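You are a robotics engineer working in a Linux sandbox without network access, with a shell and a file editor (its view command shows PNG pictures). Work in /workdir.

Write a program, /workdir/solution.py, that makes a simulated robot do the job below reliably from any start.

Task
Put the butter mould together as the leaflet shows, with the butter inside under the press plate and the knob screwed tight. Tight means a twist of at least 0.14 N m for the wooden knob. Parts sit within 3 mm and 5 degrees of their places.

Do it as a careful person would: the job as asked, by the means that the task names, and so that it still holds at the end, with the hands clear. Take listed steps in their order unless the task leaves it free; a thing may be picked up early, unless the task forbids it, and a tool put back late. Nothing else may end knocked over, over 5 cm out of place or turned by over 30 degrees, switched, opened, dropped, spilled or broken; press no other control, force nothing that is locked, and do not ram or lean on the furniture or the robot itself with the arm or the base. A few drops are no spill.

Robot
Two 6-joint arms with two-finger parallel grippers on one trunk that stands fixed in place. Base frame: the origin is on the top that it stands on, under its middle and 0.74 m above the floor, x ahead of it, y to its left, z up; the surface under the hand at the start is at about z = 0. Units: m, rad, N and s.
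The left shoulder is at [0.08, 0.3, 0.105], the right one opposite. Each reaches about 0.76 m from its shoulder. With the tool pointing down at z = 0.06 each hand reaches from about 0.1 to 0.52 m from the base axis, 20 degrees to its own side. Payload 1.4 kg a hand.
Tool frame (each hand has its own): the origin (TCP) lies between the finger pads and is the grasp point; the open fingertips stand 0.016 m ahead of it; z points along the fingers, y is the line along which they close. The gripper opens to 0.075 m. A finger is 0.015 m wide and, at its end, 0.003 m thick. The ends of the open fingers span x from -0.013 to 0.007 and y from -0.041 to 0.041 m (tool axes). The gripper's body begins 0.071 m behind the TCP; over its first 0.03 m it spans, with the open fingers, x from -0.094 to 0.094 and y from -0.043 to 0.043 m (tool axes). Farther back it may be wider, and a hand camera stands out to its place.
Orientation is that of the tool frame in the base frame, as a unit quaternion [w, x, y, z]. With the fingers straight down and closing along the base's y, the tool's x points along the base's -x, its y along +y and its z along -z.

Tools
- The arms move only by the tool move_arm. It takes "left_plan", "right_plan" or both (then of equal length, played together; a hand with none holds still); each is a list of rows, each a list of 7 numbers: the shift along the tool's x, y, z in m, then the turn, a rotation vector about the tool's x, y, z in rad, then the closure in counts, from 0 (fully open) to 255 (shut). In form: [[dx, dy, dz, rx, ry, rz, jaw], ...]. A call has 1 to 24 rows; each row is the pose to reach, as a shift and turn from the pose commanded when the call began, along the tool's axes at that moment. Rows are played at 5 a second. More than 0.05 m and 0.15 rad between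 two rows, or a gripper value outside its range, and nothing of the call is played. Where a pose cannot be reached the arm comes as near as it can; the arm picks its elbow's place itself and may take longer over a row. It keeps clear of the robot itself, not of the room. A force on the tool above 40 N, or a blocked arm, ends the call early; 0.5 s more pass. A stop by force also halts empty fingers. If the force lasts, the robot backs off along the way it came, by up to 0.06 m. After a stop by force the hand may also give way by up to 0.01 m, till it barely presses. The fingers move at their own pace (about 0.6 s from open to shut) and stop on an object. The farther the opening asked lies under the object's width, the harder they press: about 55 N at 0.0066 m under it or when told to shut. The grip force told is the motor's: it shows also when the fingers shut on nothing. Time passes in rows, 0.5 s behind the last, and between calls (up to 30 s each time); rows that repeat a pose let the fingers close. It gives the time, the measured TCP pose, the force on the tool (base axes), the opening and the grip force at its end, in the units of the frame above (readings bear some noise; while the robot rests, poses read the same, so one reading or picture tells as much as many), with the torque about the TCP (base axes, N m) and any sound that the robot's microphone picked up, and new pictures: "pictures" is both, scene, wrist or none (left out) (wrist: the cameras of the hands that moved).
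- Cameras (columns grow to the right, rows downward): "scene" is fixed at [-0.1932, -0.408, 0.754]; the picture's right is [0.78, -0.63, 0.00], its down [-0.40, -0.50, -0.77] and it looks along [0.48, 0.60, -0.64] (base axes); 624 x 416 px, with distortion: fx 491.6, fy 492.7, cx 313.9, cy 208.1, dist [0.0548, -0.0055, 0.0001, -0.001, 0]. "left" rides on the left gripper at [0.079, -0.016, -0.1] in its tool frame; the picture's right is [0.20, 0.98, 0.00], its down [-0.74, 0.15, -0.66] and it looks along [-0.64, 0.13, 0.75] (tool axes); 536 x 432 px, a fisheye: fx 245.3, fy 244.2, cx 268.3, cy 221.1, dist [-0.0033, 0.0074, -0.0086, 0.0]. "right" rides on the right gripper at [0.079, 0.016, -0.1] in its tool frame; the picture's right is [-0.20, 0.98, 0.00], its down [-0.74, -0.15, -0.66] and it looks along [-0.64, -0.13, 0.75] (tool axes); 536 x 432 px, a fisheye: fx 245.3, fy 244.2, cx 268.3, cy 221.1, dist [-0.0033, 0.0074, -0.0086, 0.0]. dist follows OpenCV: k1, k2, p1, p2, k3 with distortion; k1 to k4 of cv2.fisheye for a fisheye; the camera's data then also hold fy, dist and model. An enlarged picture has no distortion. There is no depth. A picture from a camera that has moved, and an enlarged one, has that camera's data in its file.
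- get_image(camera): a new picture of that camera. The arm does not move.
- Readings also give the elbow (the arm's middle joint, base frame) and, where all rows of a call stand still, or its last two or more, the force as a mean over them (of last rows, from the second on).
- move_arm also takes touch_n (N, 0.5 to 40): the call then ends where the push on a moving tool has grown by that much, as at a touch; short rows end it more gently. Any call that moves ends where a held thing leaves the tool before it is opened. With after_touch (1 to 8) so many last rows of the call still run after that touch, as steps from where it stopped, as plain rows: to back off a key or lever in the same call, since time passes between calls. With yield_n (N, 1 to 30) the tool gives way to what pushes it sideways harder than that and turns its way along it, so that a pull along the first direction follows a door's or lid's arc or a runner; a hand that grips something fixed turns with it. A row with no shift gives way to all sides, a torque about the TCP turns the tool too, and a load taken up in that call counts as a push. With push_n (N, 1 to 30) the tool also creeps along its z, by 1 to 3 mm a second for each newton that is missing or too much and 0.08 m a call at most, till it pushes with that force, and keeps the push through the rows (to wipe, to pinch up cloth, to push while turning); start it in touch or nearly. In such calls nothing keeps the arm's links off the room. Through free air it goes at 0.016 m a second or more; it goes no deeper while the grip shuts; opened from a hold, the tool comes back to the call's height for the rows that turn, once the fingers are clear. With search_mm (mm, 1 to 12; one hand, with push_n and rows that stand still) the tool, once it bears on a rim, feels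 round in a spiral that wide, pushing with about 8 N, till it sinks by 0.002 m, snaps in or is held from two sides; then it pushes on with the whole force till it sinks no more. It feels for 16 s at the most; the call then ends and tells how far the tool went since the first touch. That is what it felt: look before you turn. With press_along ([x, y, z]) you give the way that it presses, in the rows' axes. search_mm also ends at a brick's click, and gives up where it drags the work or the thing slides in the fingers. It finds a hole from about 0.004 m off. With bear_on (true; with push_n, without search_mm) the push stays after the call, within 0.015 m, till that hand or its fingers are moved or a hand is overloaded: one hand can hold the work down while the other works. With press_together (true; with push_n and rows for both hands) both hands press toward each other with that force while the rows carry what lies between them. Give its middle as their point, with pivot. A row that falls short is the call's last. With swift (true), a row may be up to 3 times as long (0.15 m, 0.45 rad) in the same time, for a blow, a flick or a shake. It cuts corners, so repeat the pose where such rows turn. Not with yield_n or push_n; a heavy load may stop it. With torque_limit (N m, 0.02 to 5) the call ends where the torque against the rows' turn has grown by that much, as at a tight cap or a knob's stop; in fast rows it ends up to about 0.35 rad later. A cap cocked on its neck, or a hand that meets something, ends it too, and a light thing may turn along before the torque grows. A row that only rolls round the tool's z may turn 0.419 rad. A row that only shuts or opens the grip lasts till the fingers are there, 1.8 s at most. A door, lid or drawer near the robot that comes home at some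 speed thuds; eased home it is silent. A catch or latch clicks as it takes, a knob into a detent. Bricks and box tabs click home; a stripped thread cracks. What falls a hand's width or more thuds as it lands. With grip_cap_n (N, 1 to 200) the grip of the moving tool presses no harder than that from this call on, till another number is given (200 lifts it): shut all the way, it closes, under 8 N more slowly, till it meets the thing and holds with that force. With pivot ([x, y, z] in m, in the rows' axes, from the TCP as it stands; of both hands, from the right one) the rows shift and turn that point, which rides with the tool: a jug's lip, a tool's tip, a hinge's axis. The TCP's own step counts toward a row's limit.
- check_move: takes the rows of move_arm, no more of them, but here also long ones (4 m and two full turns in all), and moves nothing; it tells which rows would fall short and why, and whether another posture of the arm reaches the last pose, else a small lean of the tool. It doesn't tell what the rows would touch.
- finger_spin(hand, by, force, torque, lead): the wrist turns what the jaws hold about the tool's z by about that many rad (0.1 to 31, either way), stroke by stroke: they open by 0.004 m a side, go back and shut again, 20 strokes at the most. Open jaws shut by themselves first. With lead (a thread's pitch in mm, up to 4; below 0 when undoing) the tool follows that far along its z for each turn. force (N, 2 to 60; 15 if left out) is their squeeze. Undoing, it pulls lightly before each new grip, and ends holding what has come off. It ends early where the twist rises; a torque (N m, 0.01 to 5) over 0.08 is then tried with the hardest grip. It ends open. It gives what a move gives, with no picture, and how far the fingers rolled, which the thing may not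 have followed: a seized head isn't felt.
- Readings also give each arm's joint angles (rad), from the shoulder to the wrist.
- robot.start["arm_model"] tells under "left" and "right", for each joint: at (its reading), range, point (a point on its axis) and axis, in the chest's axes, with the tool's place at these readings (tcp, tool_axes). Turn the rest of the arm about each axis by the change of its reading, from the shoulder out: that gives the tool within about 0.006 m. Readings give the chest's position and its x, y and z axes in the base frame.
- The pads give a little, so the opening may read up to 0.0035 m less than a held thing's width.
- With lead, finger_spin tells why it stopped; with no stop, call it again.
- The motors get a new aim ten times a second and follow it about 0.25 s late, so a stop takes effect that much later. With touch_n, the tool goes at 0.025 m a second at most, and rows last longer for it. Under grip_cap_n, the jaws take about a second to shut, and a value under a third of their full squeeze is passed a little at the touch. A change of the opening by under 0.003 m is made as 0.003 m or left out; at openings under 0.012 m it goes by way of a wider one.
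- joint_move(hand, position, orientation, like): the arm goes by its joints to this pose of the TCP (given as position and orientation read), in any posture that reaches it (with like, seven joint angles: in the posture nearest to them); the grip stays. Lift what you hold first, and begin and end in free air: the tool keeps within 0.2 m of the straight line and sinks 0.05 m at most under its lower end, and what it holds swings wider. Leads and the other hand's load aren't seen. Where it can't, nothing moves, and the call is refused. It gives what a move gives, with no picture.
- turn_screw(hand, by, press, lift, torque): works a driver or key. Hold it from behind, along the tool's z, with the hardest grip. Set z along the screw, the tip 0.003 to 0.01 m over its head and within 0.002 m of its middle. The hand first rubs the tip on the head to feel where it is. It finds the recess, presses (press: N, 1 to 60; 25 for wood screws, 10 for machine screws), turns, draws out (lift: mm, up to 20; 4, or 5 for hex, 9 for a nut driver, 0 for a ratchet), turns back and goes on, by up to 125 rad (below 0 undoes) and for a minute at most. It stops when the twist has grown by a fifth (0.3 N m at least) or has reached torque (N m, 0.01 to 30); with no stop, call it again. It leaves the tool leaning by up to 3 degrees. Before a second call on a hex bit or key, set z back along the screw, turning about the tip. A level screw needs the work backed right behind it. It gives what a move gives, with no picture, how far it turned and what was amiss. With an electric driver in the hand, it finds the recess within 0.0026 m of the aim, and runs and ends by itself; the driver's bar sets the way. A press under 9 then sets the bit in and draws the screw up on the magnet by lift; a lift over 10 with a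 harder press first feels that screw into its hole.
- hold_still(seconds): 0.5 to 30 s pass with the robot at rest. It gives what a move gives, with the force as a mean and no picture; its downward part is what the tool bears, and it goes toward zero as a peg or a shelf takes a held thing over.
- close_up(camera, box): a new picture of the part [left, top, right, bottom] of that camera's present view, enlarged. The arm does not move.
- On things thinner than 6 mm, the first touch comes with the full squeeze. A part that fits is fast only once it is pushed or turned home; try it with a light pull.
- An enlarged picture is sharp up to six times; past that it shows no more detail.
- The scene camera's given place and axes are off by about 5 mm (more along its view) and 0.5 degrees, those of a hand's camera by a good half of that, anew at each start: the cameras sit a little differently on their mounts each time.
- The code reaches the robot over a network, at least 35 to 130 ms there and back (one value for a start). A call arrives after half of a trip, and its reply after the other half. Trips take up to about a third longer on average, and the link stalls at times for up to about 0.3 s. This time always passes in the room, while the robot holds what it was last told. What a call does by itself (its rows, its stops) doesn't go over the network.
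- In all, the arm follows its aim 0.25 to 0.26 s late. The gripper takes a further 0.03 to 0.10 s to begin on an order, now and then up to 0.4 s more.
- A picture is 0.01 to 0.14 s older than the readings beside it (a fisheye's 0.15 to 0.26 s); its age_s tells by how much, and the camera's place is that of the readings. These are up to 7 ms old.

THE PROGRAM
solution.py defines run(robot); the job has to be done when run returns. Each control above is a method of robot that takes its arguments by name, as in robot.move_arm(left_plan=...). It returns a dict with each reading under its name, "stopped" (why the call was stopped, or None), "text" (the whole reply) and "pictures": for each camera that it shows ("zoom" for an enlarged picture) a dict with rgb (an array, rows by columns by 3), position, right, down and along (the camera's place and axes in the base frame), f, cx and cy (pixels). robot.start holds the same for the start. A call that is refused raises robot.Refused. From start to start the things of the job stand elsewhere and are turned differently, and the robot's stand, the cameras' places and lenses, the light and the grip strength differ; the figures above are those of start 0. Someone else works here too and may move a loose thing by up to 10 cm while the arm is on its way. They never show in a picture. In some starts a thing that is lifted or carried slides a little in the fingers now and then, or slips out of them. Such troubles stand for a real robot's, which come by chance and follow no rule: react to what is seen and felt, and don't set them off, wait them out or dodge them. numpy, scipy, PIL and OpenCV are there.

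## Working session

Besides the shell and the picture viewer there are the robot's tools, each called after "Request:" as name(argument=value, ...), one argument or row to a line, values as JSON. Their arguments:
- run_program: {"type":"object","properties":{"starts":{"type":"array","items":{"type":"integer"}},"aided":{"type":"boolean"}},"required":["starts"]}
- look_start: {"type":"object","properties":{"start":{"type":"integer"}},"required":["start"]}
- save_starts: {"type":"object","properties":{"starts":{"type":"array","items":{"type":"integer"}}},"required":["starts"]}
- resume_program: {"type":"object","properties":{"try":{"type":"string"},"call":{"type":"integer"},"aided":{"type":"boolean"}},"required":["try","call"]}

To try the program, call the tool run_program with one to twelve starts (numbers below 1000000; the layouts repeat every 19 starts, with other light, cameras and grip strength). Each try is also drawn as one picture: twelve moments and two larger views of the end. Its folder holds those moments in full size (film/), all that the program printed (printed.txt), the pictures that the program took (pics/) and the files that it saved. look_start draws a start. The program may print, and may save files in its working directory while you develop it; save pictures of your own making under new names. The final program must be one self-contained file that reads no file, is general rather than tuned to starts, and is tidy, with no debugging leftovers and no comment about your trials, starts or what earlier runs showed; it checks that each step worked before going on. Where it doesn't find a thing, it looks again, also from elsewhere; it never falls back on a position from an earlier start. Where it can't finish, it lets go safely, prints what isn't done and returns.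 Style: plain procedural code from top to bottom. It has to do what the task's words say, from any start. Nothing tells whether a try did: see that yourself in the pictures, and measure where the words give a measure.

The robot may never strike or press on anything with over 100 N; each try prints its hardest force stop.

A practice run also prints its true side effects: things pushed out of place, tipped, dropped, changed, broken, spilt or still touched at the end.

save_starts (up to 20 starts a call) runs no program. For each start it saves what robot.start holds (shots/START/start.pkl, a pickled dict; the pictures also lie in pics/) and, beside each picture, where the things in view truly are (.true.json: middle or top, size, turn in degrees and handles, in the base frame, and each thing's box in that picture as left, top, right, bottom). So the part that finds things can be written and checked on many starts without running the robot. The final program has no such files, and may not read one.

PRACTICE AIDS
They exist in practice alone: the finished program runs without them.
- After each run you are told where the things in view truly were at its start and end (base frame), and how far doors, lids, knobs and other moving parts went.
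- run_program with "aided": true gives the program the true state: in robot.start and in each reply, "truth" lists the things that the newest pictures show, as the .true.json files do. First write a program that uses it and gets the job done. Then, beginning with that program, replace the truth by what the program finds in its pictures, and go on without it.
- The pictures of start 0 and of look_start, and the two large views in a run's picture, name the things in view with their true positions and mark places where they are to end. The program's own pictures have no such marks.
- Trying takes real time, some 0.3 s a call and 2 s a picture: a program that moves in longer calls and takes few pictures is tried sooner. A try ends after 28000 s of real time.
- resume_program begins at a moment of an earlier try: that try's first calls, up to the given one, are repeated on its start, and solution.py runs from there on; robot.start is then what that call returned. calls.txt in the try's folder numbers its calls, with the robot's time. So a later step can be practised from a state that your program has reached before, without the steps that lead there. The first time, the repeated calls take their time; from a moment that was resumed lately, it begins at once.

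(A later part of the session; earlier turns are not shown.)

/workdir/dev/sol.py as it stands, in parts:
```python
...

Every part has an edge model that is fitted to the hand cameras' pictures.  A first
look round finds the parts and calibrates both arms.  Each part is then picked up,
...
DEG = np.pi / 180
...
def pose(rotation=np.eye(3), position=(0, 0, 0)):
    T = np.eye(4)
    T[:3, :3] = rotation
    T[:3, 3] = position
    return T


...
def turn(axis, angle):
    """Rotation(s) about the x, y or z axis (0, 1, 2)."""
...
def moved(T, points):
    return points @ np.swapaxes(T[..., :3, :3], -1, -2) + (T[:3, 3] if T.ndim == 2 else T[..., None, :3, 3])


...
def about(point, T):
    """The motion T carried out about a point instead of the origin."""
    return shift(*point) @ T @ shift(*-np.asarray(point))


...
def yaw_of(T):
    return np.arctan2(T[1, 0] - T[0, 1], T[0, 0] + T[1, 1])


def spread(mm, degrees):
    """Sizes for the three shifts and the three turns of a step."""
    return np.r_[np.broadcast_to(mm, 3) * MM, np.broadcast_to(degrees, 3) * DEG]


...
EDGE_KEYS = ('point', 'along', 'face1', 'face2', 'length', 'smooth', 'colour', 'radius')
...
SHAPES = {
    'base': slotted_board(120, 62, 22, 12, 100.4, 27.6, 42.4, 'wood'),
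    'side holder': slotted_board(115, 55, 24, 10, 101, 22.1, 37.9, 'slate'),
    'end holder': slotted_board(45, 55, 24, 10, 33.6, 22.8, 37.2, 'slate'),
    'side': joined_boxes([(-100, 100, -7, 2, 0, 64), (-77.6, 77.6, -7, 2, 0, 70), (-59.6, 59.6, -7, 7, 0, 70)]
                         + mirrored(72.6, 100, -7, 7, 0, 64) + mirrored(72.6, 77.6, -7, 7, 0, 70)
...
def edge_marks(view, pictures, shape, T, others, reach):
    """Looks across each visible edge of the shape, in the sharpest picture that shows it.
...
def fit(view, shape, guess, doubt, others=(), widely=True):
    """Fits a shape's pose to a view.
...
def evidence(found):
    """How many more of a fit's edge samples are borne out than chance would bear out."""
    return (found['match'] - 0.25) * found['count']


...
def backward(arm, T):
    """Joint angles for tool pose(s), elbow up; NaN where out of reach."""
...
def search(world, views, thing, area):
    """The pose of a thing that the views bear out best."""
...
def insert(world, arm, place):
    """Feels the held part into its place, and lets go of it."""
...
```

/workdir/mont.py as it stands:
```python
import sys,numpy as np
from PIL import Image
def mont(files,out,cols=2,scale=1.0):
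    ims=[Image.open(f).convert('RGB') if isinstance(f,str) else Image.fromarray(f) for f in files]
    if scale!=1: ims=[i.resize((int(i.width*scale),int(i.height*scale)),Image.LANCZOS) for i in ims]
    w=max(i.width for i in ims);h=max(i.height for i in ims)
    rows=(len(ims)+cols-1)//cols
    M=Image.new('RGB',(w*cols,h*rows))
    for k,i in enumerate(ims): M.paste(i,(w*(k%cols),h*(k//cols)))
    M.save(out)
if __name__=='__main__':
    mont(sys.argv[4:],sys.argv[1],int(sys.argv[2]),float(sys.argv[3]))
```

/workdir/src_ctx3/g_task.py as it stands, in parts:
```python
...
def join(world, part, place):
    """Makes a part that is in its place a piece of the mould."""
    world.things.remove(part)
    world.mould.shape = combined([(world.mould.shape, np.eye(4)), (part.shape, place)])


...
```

View /workdir/pics/m.png

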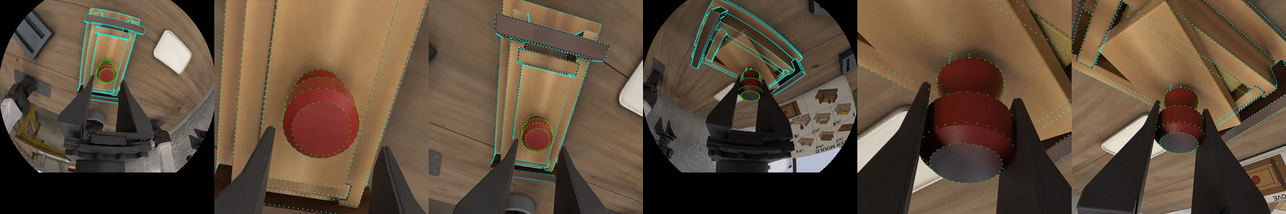

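```bash
cd /workdir && for s in 44 45 47 49 54; do echo == $s; awk '/CHECKPOINT butter1/,/CHECKPOINT plate1/' runs/059_start$s/full.txt | grep -av 'refit\|alike\|CHECK\|search' | sed 's/  */ /g' | cut -c1-150; done; for s in 45 48; do echo == $s;  awk '/CHECKPOINT side2/,/CHECKPOINT end2/' runs/059_start$s/full.txt | grep -a 'alike\|Trouble\|pick\|INSPECT\|CHECK'; done
```

```text
== 44
pick butter right pitch 0.6 width 0.05 
 short [-3.6 0.7 -4.9 0.3 -0.4 -0.1] then [-3.6 0.7 -4.9 0.3 -0.4 -0.1] skew 0.0
 width 0.0481 3.4
 load 0.30 [-2.1 -1.4 0.7 -0.7 2.2 -0.2] mould 0.32 0.10 off [ -8.4 -44.1 50.9 -4.4 3.3 -1.9] []
 load 0.31 [ 0.1 -1.5 -0.5 -0.9 2. -0.7] mould 0.30 0.09 off [-13.9 -39.9 60.3 -5.8 2.5 -2.1] []
 load 0.34 [ 3. -1.1 1.2 -0.1 -2.3 0.2] mould 0.28 0.07 off [ 3.9 29.4 60.9 4.2 -2.7 2.3] []
 load 0.30 [ 5.7 -0.9 0.4 0.3 -4.1 0.2] mould 0.38 0.11 off [ 4.4 9. 70.3 0.7 -2.9 1.3] []
 load 0.38 [ 4.4 -0.7 3. 0.4 -6.9 0.6] mould 0.38 0.15 off [ 5.3 3.4 61.7 0.9 -2.1 0.1] []
TRIAL butter False 64.2 [ 5.3 3.4 61.7 0.9 -2.1 0.1] []
 load 0.32 [ 6. -0. 3.9 0.8 -13.2 0.7] mould 0.42 0.15 off [ 9.3 -8.1 62. -9.6 -7.2 1. ] []
Trouble: the way is out of reach.
 load 0.36 [ 6.3 -0.3 3.9 0.9 -13.9 1.3]
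SET DOWN butter [347.7 -5.3 0. ] None
pick butter left pitch 0.1 width 0.05 
 short [-2.2 1.6 -0.9 0.1 -0.4 -0.1] then [-0.4 0.5 1. 0.1 -0.1 0. ] skew 0.0
 [call 305 move_arm: stopped in row 2 (left hand): the held thing left the tool; the commanded pose is now the measured one | []]
 width 0.0466 9.9
 load 0.55 [-2.2 2.3 6.8 0.6 -1.9 0. ] mould 0.57 0.46 off [ 4.3 -2.4 67.2 0.9 -2.3 -0.8] []
 load 0.55 [-1.8 2.2 8.9 0.3 0.6 0.2] mould 0.58 0.48 off [ 0.5 -2.5 60.1 -0.3 2.3 0.1] []
 load 0.55 [-1.8 2.2 8.8 0.2 0.8 0.1] mould 0.60 0.46 off [ 0.5 -0.3 65.7 -0.1 0.6 -0.1] []
 load 0.55 [-2.2 2.3 6.7 0.6 -2.1 0. ] mould 0.61 0.52 off [ 3.4 -1.8 52.3 -0.6 -2.3 0.3] []
TRIAL butter True 54.9 [ 3.4 -1.8 52.3 -0.6 -2.3 0.3] []
 mould 0.63 0.55
INSPECT butter 0.49 218 -0.6 [-0.2 -0.5 -1.5 0.5 0.6 -0. ] []
== 45
pick butter left pitch 0.3 width 0.05 
 short [-0.7 1.6 -1.8 0.1 0.7 0. ] then [ 1.4 0.7 1.9 0.4 0.3 -0.3] skew 0.0
 width 0.048 3.7
 [call 305 move_arm: stopped in row 18 (left hand): the held thing left the tool; the commanded pose is now the measured one | []]
Trouble: the butter slipped out of the fingers.
SEEK butter 3 0.68 (0.64) [356.5 332.3 22.1] [-0. 0. 1.] None
SEEK butter 3 0.60 (0.61) [356.8 331.3 21.9] [-0. -0. 1.] None
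 mould 0.58 0.47
INSPECT butter 0.54 217 0.1 [ 0. -1.1 0. 0. 0. 1.3] []
== 47
pick butter right pitch 0.3 width 0.05 
 short [ 0.7 0.1 0.5 0.2 -0.3 0.2] then [ 0.7 0.1 0.5 0.2 -0.3 0.2] skew 0.0
 width 0.0478 5.2
 load 0.54 [ 0.3 -0.2 2.6 -0.1 -0.2 0.3] mould 0.54 0.45 off [-0.3 3.3 66.2 0.9 2.2 -0. ] []
 load 0.53 [ 0.3 -0.2 2.6 -0.2 -0.2 0.2] mould 0.53 0.44 off [-0.9 2.1 58.4 1.2 1.5 0. ] []
 load 0.53 [ 0.1 -0.2 3. -0.2 0.2 0.3] mould 0.54 0.46 off [ 1.5 0.2 65.6 -0.1 0.7 -0.1] []
 load 0.53 [ 0.3 -0.2 2.6 -0.2 -0.3 0.2] mould 0.52 0.44 off [ 2.1 2.3 49.5 0.8 -0. 0.3] []
TRIAL butter True 49.9 [ 2.1 2.3 49.5 0.8 -0. 0.3] []
 mould 0.58 0.47
INSPECT butter 0.47 203 2.7 [ 0. 2.7 2.4 -0.2 0.2 -0.2] []
== 49
pick butter left pitch 0.1 width 0.05 
 short [-0.5 0.4 -2.5 -0.3 -0.5 0.2] then [-0.5 0.4 -2.5 -0.3 -0.5 0.2] skew 0.0
 width 0.048 4.0
 load 0.59 [-1.3 1.3 1.9 -0. 0.3 0.1] mould 0.54 0.40 off [-3.5 2. 64.2 0.7 -1.9 -0. ] []
 load 0.57 [-1.3 1.2 1.9 -0. 0.2 0.1] mould 0.53 0.38 off [-4.2 2.7 64.1 0.6 -0.2 -0.5] []
 load 0.55 [-1.6 1.3 1. 0.3 -1.1 0.1] mould 0.56 0.45 off [-4.1 0.3 55.1 0.3 2. 0.6] []
TRIAL butter True 57.2 [-4.1 0.3 55.1 0.3 2. 0.6] []
 mould 0.55 0.41
INSPECT butter 0.35 213 -3.5 [ 0. 1.8 -4.4 -0.2 0.8 0.1] []
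== 54
pick butter right pitch 0.1 width 0.05 
 short [0.8 1.2 4.1 0.2 0.2 0. ] then [-1.4 0.5 3.1 0.1 0. 0. ] skew 0.0
 width 0.0477 4.6
 load 0.64 [-1. -0.8 9.9 -0. 0.3 -0.3] mould 0.60 0.56 off [-1.5 3.7 58.7 0.8 -0.2 -0.5] []
 load 0.63 [-0.9 -0.8 9.9 -0.1 0.3 -0.3] mould 0.61 0.55 off [-0.8 0.6 61.8 0.7 -0.1 0.1] []
 load 0.63 [-0.9 -0.9 9.9 -0.1 0.3 -0.3] mould 0.62 0.58 off [-3.5 -0.4 65.8 -0. 0.2 -0.2] []
 load 0.55 [-0.1 0.5 5.6 0.1 -0.2 -0.1] mould 0.59 0.54 off [-1.2 -0.2 55.9 0.8 0.3 -0. ] []
TRIAL butter True 56.6 [-1.2 -0.2 55.9 0.8 0.3 -0. ] []
 mould 0.67 0.60
INSPECT butter 0.63 140 3.1 [-0. 2.7 2.9 -0.2 -0.2 0.3] []
== 45
CHECKPOINT side2 35
pick side left pitch 0.0 width 0.014 
  alike ['126', '97']
INSPECT side 0.62 331 0.2 [-0.3 -0.3 -1.  -0.2  0.7 -0. ] []
  alike ['129', '107']
CHECKPOINT side1 67
pick side left pitch 0.0 width 0.014 
  alike ['99', '85']
INSPECT side 0.56 289 0.6 [ 0.  -0.2 -0.2 -0.4  0.4 -0.1] []
  alike ['89', '94']
Trouble: the side stands the wrong way round.
CHECKPOINT trouble99 99
pick side left pitch 0.1 width 0.014 relay
pick side left pitch 0.0 width 0.014 
  alike ['88', '94', '65', '118']
Trouble: the side lies another way round.
CHECKPOINT trouble121 121
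pick side left pitch 0.0 width 0.014 
INSPECT side 0.56 288 -0.7 [-0.  -0.2 -1.  -0.2  0.2  0. ] []
  alike ['90', '92']
CHECKPOINT end2 152
== 48
CHECKPOINT side2 35
pick side left pitch 0.0 width 0.014 
  alike ['124', '116']
INSPECT side 0.69 268 0.9 [ 0.5 -0.6 -0.4 -0.8 -0.7 -0.1] []
  alike ['120', '134']
Trouble: the side stands the wrong way round.
CHECKPOINT trouble62 62
pick side left pitch 0.1 width 0.014 
INSPECT side 0.63 275 0.5 [ 1.3 -0.2 -1.4 -0.6 -1.  -0.2] []
  alike ['106', '129']
Trouble: the side stands the wrong way round.
CHECKPOINT trouble93 93
pick side left pitch 0.1 width 0.014 
INSPECT side 0.68 315 0.2 [-1.  -0.2 -1.4 -0.2  0.9 -0.1] []
  alike ['134', '103']
CHECKPOINT side1 120
pick side left pitch 0.0 width 0.014 
  alike ['109', '97']
INSPECT side 0.66 264 -0.2 [ 0.5 -0.7 -1.  -0.8  0.4  0.1] []
  alike ['108', '87']
CHECKPOINT end2 147
```

```bash
cd /workdir && f=$(ls runs/059_start44/v*work_butter.jpg | head -3); python3 mont.py pics/m.png 1 0.62 $(ls runs/059_start44/v*insp_clamp.jpg | tail -1) $f; echo $f
```

```text
runs/059_start44/v050_work_butter.jpg runs/059_start44/v051_work_butter.jpg runs/059_start44/v052_work_butter.jpg
```

View /workdir/pics/m.png

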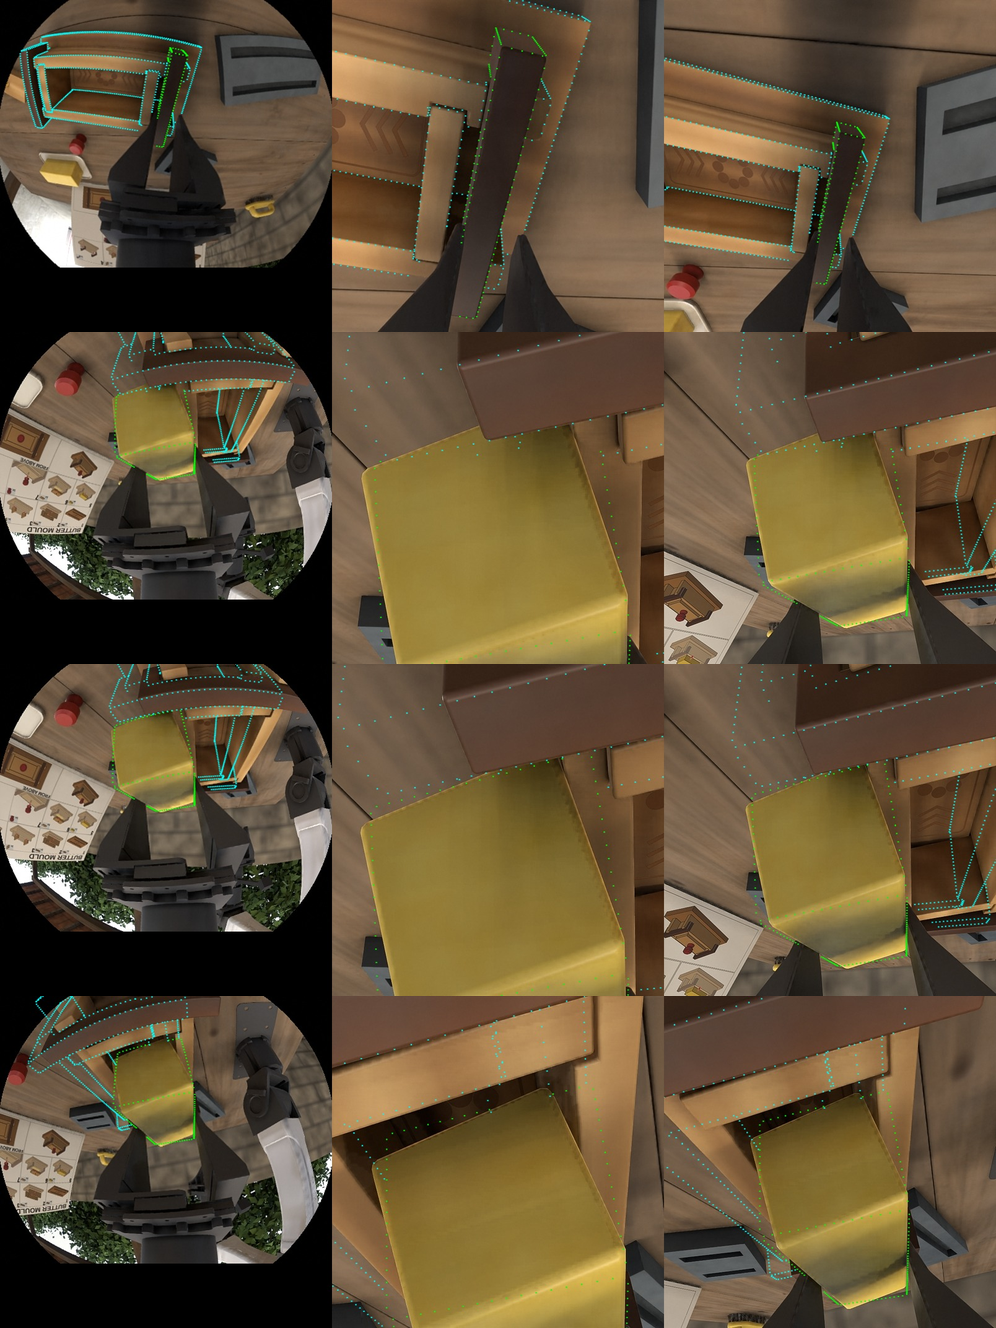

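```bash
cd /workdir && cat > dev/t_44.py <<'EOF'
import sys,glob,pickle,os
sys.path.insert(0,'/workdir/dev')
from sol import *
import sol
sys.modules['solution']=sol
d='/workdir/runs/059_start44/'
n,w=pickle.load(open(d+'butter1.pkl','rb'))[:2]
print('mould',w.mould.pose[:3,3]*1e3,np.degrees(yaw_of(w.mould.pose)))
for a in w.arms: print(a.hand,a.limits.T, a.offsets/DEG,a.shift*1e3)
np.set_printoptions(precision=3)
for f in sorted(glob.glob(d+'k05[0-5]_work.pkl')):
    view,k,shape,M,place,P,truth=pickle.load(open(f,'rb'))
    a=view['arm']
    print(f[-13:],'M',(M[:3,3]*1e3).round(),round(np.degrees(yaw_of(M))),'P',(P[:3,3]*1e3).round(),'q',view['joints'],'aim',backward(a,a.aim))
EOF
python3 dev/t_44.py; sed -n 262,290p runs/059_start44/calls.txt | tr '\n' ';'; grep -a 'CHECKPOINT butter1' runs/059_start44/full.txt
```

```text
mould [237.  210.6   0.1] 81.2291062711565
left [[-2.6 -1.5  0.  -1.5  0.  -2.1]
 [ 3.   2.1  3.1  1.5  3.1  2.1]] [ 0.7 -0.2 -0.6 -1.7  2.2  0.1] [-10.8  -3.1  -1.1]
right [[-2.6 -1.5  0.  -1.5  0.  -2.1]
 [ 3.   2.1  3.1  1.5  3.1  2.1]] [ 0.5  0.5 -0.1  1.2 -0.9 -1.5] [ 5.5 -4.8  2.8]
k050_work.pkl M [237. 212.   7.] 81 P [279. 197.  80.] q [ 1.175  0.7    0.926  0.906  1.558 -0.18 ] aim [ 1.213  0.691  0.917  0.915  1.468 -0.132]
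k051_work.pkl M [236. 217.   3.] 80 P [273. 196.  85.] q [ 1.196  0.669  0.969  0.875  1.594 -0.151] aim [ 1.198  0.665  0.976  0.871  1.597 -0.148]
k052_work.pkl M [234. 214.   3.] 78 P [207. 223.  86.] q [ 1.254  0.685  0.931  0.894  1.437 -0.055] aim [ 1.255  0.679  0.94   0.889  1.436 -0.053]
k053_work.pkl M [234. 213.  -0.] 78 P [227. 219.  92.] q [ 1.239  0.795  0.694  1.058  1.486 -0.085] aim [ 1.24   0.788  0.707  1.051  1.486 -0.083]
k054_work.pkl M [235. 214.   1.] 78 P [233. 219.  85.] q [ 1.232  0.862  0.582  1.145  1.498 -0.083] aim [ 1.234  0.863  0.625  1.106  1.51  -0.08 ]
k055_work.pkl M [228. 212.   2.] 77 P [236. 220.  86.] q [ 1.32   0.954  0.401  1.26   1.73  -0.106] aim [ 1.32   0.941  0.426  1.247  1.73  -0.104]
262 461.6 s close_up;263 466.3 s move_arm;264 466.4 s get_image;265 466.4 s close_up;266 466.5 s close_up;267 472.4 s move_arm;268 472.5 s get_image;269 472.6 s close_up;270 472.7 s close_up;271 477.9 s move_arm;272 478.0 s get_image;273 478.1 s close_up;274 478.2 s close_up;275 483.2 s move_arm;276 483.2 s get_image;277 483.3 s close_up;278 483.4 s close_up;279 486.1 s move_arm;280 489.6 s move_arm;281 489.7 s get_image;282 489.8 s close_up;283 489.9 s close_up;284 495.2 s move_arm;285 495.3 s get_image;286 495.4 s close_up;287 495.4 s close_up;288 499.6 s move_arm;289 502.2 s move_arm;290 503.3 s move_arm;CHECKPOINT butter1 245
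```

```bash
cd /workdir && cat > dev/t_sag.py <<'EOF'
import sys,glob,re
import numpy as np
nom={'side':15,'end':65,'clamp':36,'butter':66,'plate':15,'knob':16}
S={k:[] for k in nom};I={k:[] for k in nom};T={k:[] for k in nom}
for f in sorted(sum((glob.glob('/workdir/runs/%s_*/full.txt'%p) for p in sys.argv[1:]),[])):
    kind=None
    for l in open(f,errors='ignore'):
        if l.startswith('pick'): kind=l.split()[1];first=True
        m=re.search(r'off \[([^\]]*)\]',l)
        if m and first:
            v=list(map(float,m.group(1).split()));S[kind].append(v[:3]);first=False
        if l.startswith('INSPECT'): I[l.split()[1]].append(float(l.split()[4]))
        if l.startswith('TRIAL'): T[l.split()[1]].append(float(l.split()[3]))
for k in nom:
    a=np.array(S[k]);print(k,'z',np.percentile(a[:,2]-nom[k]-5,[0,10,50,90,100]).round(1),'|y|',np.percentile(abs(a[:,1]),[50,90,100]).round(1),'insp',np.percentile(I[k],[0,10,50,90,97,100]).round(1),'\n    trial',' '.join('%.1f'%x for x in sorted(T[k])[-16:]))
EOF
python3 dev/t_sag.py 058 059
```

```text
side z [-12.4   1.5   5.3   7.7  10. ] |y| [1.4 2.6 3.3] insp [-1.2 -0.7  0.5  1.2  1.6  1.8] 
    trial 0.3 0.3 0.3 0.3 0.4 0.5 0.6 0.6 0.7 1.1 1.1 1.1 1.6 8.6 9.3 9.7
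end z [-6.2 -2.8  3.   6.   7.3] |y| [1.8 2.9 5.3] insp [-0.8 -0.4  0.4  1.1  1.4  1.5] 
    trial 48.5 48.8 49.0 49.1 49.1 49.2 49.2 49.2 49.4 49.5 49.7 50.1 50.2 50.2 50.3 51.0
clamp z [ 0.8  5.7  8.  10.  12.4] |y| [1.2 3.8 5.6] insp [-2.6 -1.  -0.4  0.4  1.   1. ] 
    trial 0.1 0.1 0.2 0.5 0.5 0.9 0.9 0.9 2.0 2.9 4.0 5.5 5.6 6.0 6.9 7.3
butter z [-20.1 -12.6  -8.   -3.6  -3. ] |y| [ 2.2  4.1 44.1] insp [-3.5 -1.9  0.7  3.   3.2  3.3] 
    trial 51.7 51.7 51.8 51.8 52.0 52.3 52.7 52.8 53.2 53.4 54.9 55.1 55.4 56.6 57.2 64.2
plate z [-5.7 -2.6  1.9  4.8  6.1] |y| [1.  3.2 5.5] insp [-1.  -0.3  0.4  2.4  3.1  3.5] 
    trial 2.1 2.2 2.2 2.5 2.6 3.0 3.2 3.5 3.5 3.8 4.1 4.3 4.8 5.4 6.6 7.1
knob z [-3.8 -2.7 -0.   2.1  6.1] |y| [1.  3.9 6.2] insp [-0.5  0.4  7.4  8.7  9.4 10.9] 
    trial 7.5 7.8 7.8 7.8 7.8 8.0 8.3 9.0 9.0 10.8 18.0 18.0 18.1 18.2 18.2 18.5
```

```bash
cd /workdir && cat > dev/t_flip2.py <<'EOF'
import sys,glob,pickle,os
sys.path.insert(0,'/workdir/dev')
from sol import *
import sol
sys.modules['solution']=sol
S=SHAPES['side'];F=about(S['middle'],turn(2,np.pi))
def only(shape,mask):
    return dict(shape,**{k:shape[k][mask] for k in EDGE_KEYS})
p=S['point'];q=moved(F,p)
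d=np.linalg.norm(p[:,None]-q,axis=-1).min(1)
tell=only(S,d>1.5e-3);same=only(S,d<=1.5e-3)
def ev(view,shape,T,others,reach=5):
    marks=edge_marks(view,view['pictures'],shape,T,others,reach)
    if not marks: return 0,0
    across,place,weight,strength=marks
    m=(strength*np.exp(-0.5*(place/2.0)**2)).max(1)
    return m.sum(),len(m)
def report(tag,view,T,others,doubt):
    fits=[fit(view,S,P,doubt,others) for P in (T,T@F)]
    old=evidence(fits[0])-evidence(fits[1])
    r=[]
    for P in (fits[0]['pose'],fits[1]['pose']@F):
        a,b=ev(view,tell,P,others),ev(view,tell,P@F,others)
        r.append('%5.1f (%.2f/%d %.2f/%d)'%((a[0]-.25*a[1])-(b[0]-.25*b[1]),a[0]/max(a[1],1),a[1],b[0]/max(b[1],1),b[1]))
    print(tag,'old %5.1f'%old,*r)
for d in sorted(glob.glob('/workdir/runs/05[89]*')):
    for f in sorted(glob.glob(d+'/k0[0-3]*_insp.pkl')):
        view,k,shape,M,place,P,truth=pickle.load(open(f,'rb'))
        if k!='side': continue
        report(d[-2:]+f[-13:-9],view,P,[(shape,M)],spread((2,1.5,3),(1,2,.7)))
EOF
python3 dev/t_flip2.py
```

```text
38k008 old  10.7  14.7 (0.74/36 0.29/79)   8.9 (0.72/38 0.36/79)
38k017 old  28.1  35.6 (0.65/90 0.26/39)  35.3 (0.64/91 0.26/39)
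39k008 old  11.0  11.0 (0.71/39 0.34/73)   8.8 (0.72/39 0.37/80)
39k016 old  30.8  36.8 (0.72/79 0.26/39)  35.1 (0.72/76 0.27/39)
40k007 old  13.4  24.9 (0.54/82 0.23/40)  25.1 (0.55/82 0.23/39)
40k015 old  14.0  16.5 (0.69/38 0.25/78)  15.8 (0.69/37 0.25/79)
41k007 old  19.2  19.0 (0.61/38 0.19/96)  20.5 (0.62/39 0.17/77)
41k016 old  22.1  27.3 (0.54/83 0.16/36)  27.0 (0.54/82 0.16/36)
42k008 old  19.4  22.7 (0.53/78 0.22/36)  22.3 (0.52/78 0.22/36)
42k016 old  19.4  24.5 (0.68/49 0.16/35)  24.2 (0.68/48 0.14/33)
43k007 old  18.5  20.7 (0.72/34 0.15/51)  21.0 (0.71/34 0.15/51)
43k014 old  21.2  19.7 (0.56/51 0.15/38)  19.5 (0.56/52 0.16/38)
44k007 old   6.9   8.1 (0.77/38 0.40/78)   8.1 (0.77/37 0.39/77)
44k016 old  19.9  23.0 (0.73/37 0.14/51)  24.0 (0.74/37 0.14/53)
45k008 old  19.5  23.1 (0.56/78 0.27/38)  22.3 (0.55/77 0.28/38)
45k017 old  -3.5  15.4 (0.62/38 0.23/88)  -3.1 (0.57/40 0.46/78)
45k026 old  -2.3  14.8 (0.63/39 0.25/76)  -1.8 (0.60/39 0.45/75)
46k007 old  24.6  30.2 (0.62/81 0.25/39)  29.9 (0.62/80 0.24/38)
46k014 old  12.6  15.3 (0.69/37 0.26/79)   2.7 (0.53/40 0.36/75)
47k008 old  17.7  16.3 (0.75/38 0.29/71)  15.5 (0.75/37 0.29/71)
47k015 old  26.7  31.4 (0.71/67 0.24/37)  30.1 (0.71/66 0.25/38)
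48k007 old  19.7  18.7 (0.76/38 0.26/82)  18.9 (0.77/39 0.27/85)
48k013 old -26.1 -27.5 (0.21/38 0.55/86) -26.7 (0.23/38 0.55/87)
48k019 old  30.8  39.0 (0.65/97 0.26/37)  38.5 (0.65/98 0.27/39)
48k026 old  18.3  20.3 (0.72/40 0.23/85)  19.6 (0.72/38 0.23/85)
49k007 old   4.7   5.2 (0.63/38 0.37/76)   5.2 (0.63/38 0.37/77)
49k014 old  12.5  10.4 (0.65/38 0.32/71)  10.4 (0.65/38 0.32/71)
50k008 old  21.5  19.9 (0.48/80 0.22/42)  18.2 (0.47/78 0.22/40)
50k016 old  17.5  17.1 (0.63/38 0.22/82)  16.9 (0.62/38 0.22/82)
51k007 old  15.2  17.0 (0.73/37 0.26/62)  16.0 (0.72/37 0.27/62)
51k015 old  22.2  29.7 (0.74/57 0.21/35)  27.0 (0.73/53 0.21/35)
52k007 old  20.7  27.4 (0.56/83 0.20/37)  26.7 (0.58/74 0.20/37)
52k014 old  20.0  21.4 (0.68/37 0.18/75)  21.9 (0.69/37 0.18/78)
53k007 old  14.0  17.8 (0.61/34 0.14/52)  17.5 (0.62/33 0.15/53)
53k015 old  13.8  14.4 (0.44/51 0.12/37)  14.3 (0.43/52 0.12/37)
54k011 old  13.3  10.4 (0.81/38 0.38/82)  10.3 (0.80/38 0.38/82)
54k021 old  20.0  21.6 (0.66/50 0.22/37)  21.5 (0.66/50 0.23/37)
55k008 old  27.0  27.1 (0.62/76 0.28/40)  27.6 (0.62/77 0.27/39)
55k018 old  11.4  13.6 (0.51/44 0.19/34)  12.8 (0.50/44 0.19/33)
```

```bash
cd /workdir && cat > dev/t_flip3.py <<'EOF'
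import sys,glob,pickle,os
sys.path.insert(0,'/workdir/dev')
from sol import *
import sol
sys.modules['solution']=sol
S=SHAPES['side'];F=about(S['middle'],turn(2,np.pi))
def only(shape,mask):
    return dict(shape,**{k:shape[k][mask] for k in EDGE_KEYS})
def tells(turns):
    p=S['point']
    return only(S,np.max([np.linalg.norm(p[:,None]-moved(T,p),axis=-1).min(1) for T in turns],0)>1.5e-3)
A=[about(S['middle'],turn(a,np.pi)) for a in range(3)]
t2,t4=tells([F]),tells(A)
R=[]
def report(tag,view,T,others,doubt):
    fits=[fit(view,S,P,doubt,others) for P in (T,T@F)]
    old=evidence(fits[0])-evidence(fits[1])
    P=fits[0]['pose'] if old>0 else fits[1]['pose']@F
    r=[]
    for sh in (t2,t4):
        for dd in (spread(.05,.02),spread(.3,.1)):
            a,b=(fit(view,sh,X,dd,others,widely=False)['match'] for X in (P,P@F));r.append(a-b)
    R.append([old/100]+r)
    if min(R[-1])<.06: print(tag,np.array(R[-1])*100)
for d in sorted(glob.glob('/workdir/runs/05[89]*')+glob.glob('/workdir/runs/040*')):
    for f in sorted(glob.glob(d+'/k0[0-3]*_insp.pkl')):
        view,k,shape,M,place,P,truth=pickle.load(open(f,'rb'))
        if k=='side': report(d[-2:]+f[-13:-4],view,P,[(shape,M)],spread((2,1.5,3),(1,2,.7)))
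    for f in sorted(glob.glob(d+'/k0[0-3]*_refit.pkl')):
        view,k,T,floor,others,truth=pickle.load(open(f,'rb'))
        if k=='side': report(d[-2:]+f[-14:-4],view,T,others,spread((3,3,1.5),(.5,.5,1.3)))
R=np.array(R);print(len(R),np.percentile(R,[2,5,10,25,50],axis=0)*100)
EOF
python3 dev/t_flip3.py
```

```text
31k007_insp [20.  38.7 36.3  5.1  4.6]
31k002_refit [20.6 34.3 31.4  6.4  5.2]
31k003_refit [15.4 24.  23.7 -0.6 -0.3]
32k011_refit [17.9 35.3 27.5  3.3  2.6]
33k003_refit [ 9.9 18.2 18.8 -4.3 -4.4]
34k014_insp [10.  20.7 21.3  4.5  4.2]
34k010_refit [17.5 20.5 22.1 -2.  -1.1]
35k007_insp [12.4 22.  22.5  2.   1.4]
35k002_refit [15.  24.5 24.9  0.5  0.3]
35k003_refit [ 9.2 19.6 17.4 -1.4 -2.2]
35k009_refit [13.4 24.5 21.8  2.2  2.9]
35k010_refit [ 4.7 12.  11.8 -4.4 -3.4]
36k003_refit [13.3 25.7 23.9 -1.  -2. ]
36k010_refit [ 5.9 23.8 23.9 -1.7 -2.7]
36k018_refit [12.4 23.9 25.8  3.5  2.5]
37k010_refit [17.  21.7 23.1 -0.2  0.2]
38k012_refit [13.1 27.4 28.3  4.6  4.3]
38k013_refit [16.  25.1 24.3  4.9  4.9]
39k011_refit [15.3 27.7 26.5  2.9  3.2]
40k007_insp [13.1 32.6 32.   4.3  3.1]
40k002_refit [20.5 28.2 28.2  2.1  2.2]
40k003_refit [10.8 27.1 22.4 -0.9 -1.5]
41k016_insp [21.9 39.  35.5  4.4  4.8]
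41k012_refit [20.8 28.9 29.7  5.1  5.6]
42k008_insp [19.  28.4 29.4  1.4  0.7]
42k003_refit [13.3 27.2 20.3 -1.7 -2.3]
42k010_refit [22.  37.  36.3  5.9  5.5]
42k011_refit [13.5 28.6 28.4 -0.1 -0.6]
43k010_refit [14.9 25.3 25.  -2.4 -0.3]
45k008_insp [19.4 29.5 27.8  2.3  3.6]
45k017_insp [-3.8  8.   8.8  3.7  3.7]
45k026_insp [-3.9 11.8 13.5  5.2  5.1]
45k003_refit [19.6 31.2 31.   3.   1.2]
45k018_refit [ -2.4 -40.4 -39.5 -18.1 -16.8]
45k019_refit [ -8.8 -36.5 -30.5 -15.6 -15. ]
45k020_refit [-26.2 -34.3 -33.9  -9.8 -10.1]
46k003_refit [17.  27.5 26.2  3.8  2.7]
47k010_refit [17.8 30.1 29.8  3.6  4.3]
47k011_refit [14.1 25.  24.7 -1.8  0.2]
48k013_insp [-24.9 -32.2 -31.6  -3.2  -3.2]
48k002_refit [ 2.8 40.6 39.5 18.8 16.5]
48k008_refit [-37.5 -48.3 -48.7 -13.7 -14.5]
48k009_refit [-23.6 -35.5 -35.4  -6.1  -5.8]
48k014_refit [24.1 34.1 36.2  5.   4.8]
48k015_refit [21.2 30.6 30.5  4.4  4.9]
49k007_insp [ 4.8 24.8 28.  11.9 11.9]
50k008_insp [22.6 27.  25.   2.3  1.8]
50k002_refit [17.2 26.6 26.7  1.4  1.7]
50k003_refit [ 6.1 17.5 17.1 -2.8 -4.5]
51k010_refit [18.9 33.  27.6  0.5  0.5]
52k007_insp [19.8 37.5 37.   4.1  4. ]
52k002_refit [18.9 32.2 30.   4.6  4.5]
52k003_refit [15.7 26.9 28.6 -0.8 -1.6]
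53k010_refit [16.1 23.8 22.6 -1.7 -1.9]
54k003_refit [12.3 23.1 18.3 -0.1 -0.7]
54k014_refit [14.4 21.3 22.3 -2.5 -2.5]
55k003_refit [13.4 24.4 23.  -1.4 -2.2]
55k011_refit [11.7 20.9 20.1 -1.5 -1.3]
175 [[-16.5 -34.9 -32.8  -8.1  -8. ]
 [  4.1  15.8  16.   -2.6  -2.9]
 [  9.   22.4  22.2  -1.4  -1.4]
 [ 13.1  28.7  28.3   4.3   4.2]
 [ 16.3  37.1  36.9  12.7  12.3]]
```

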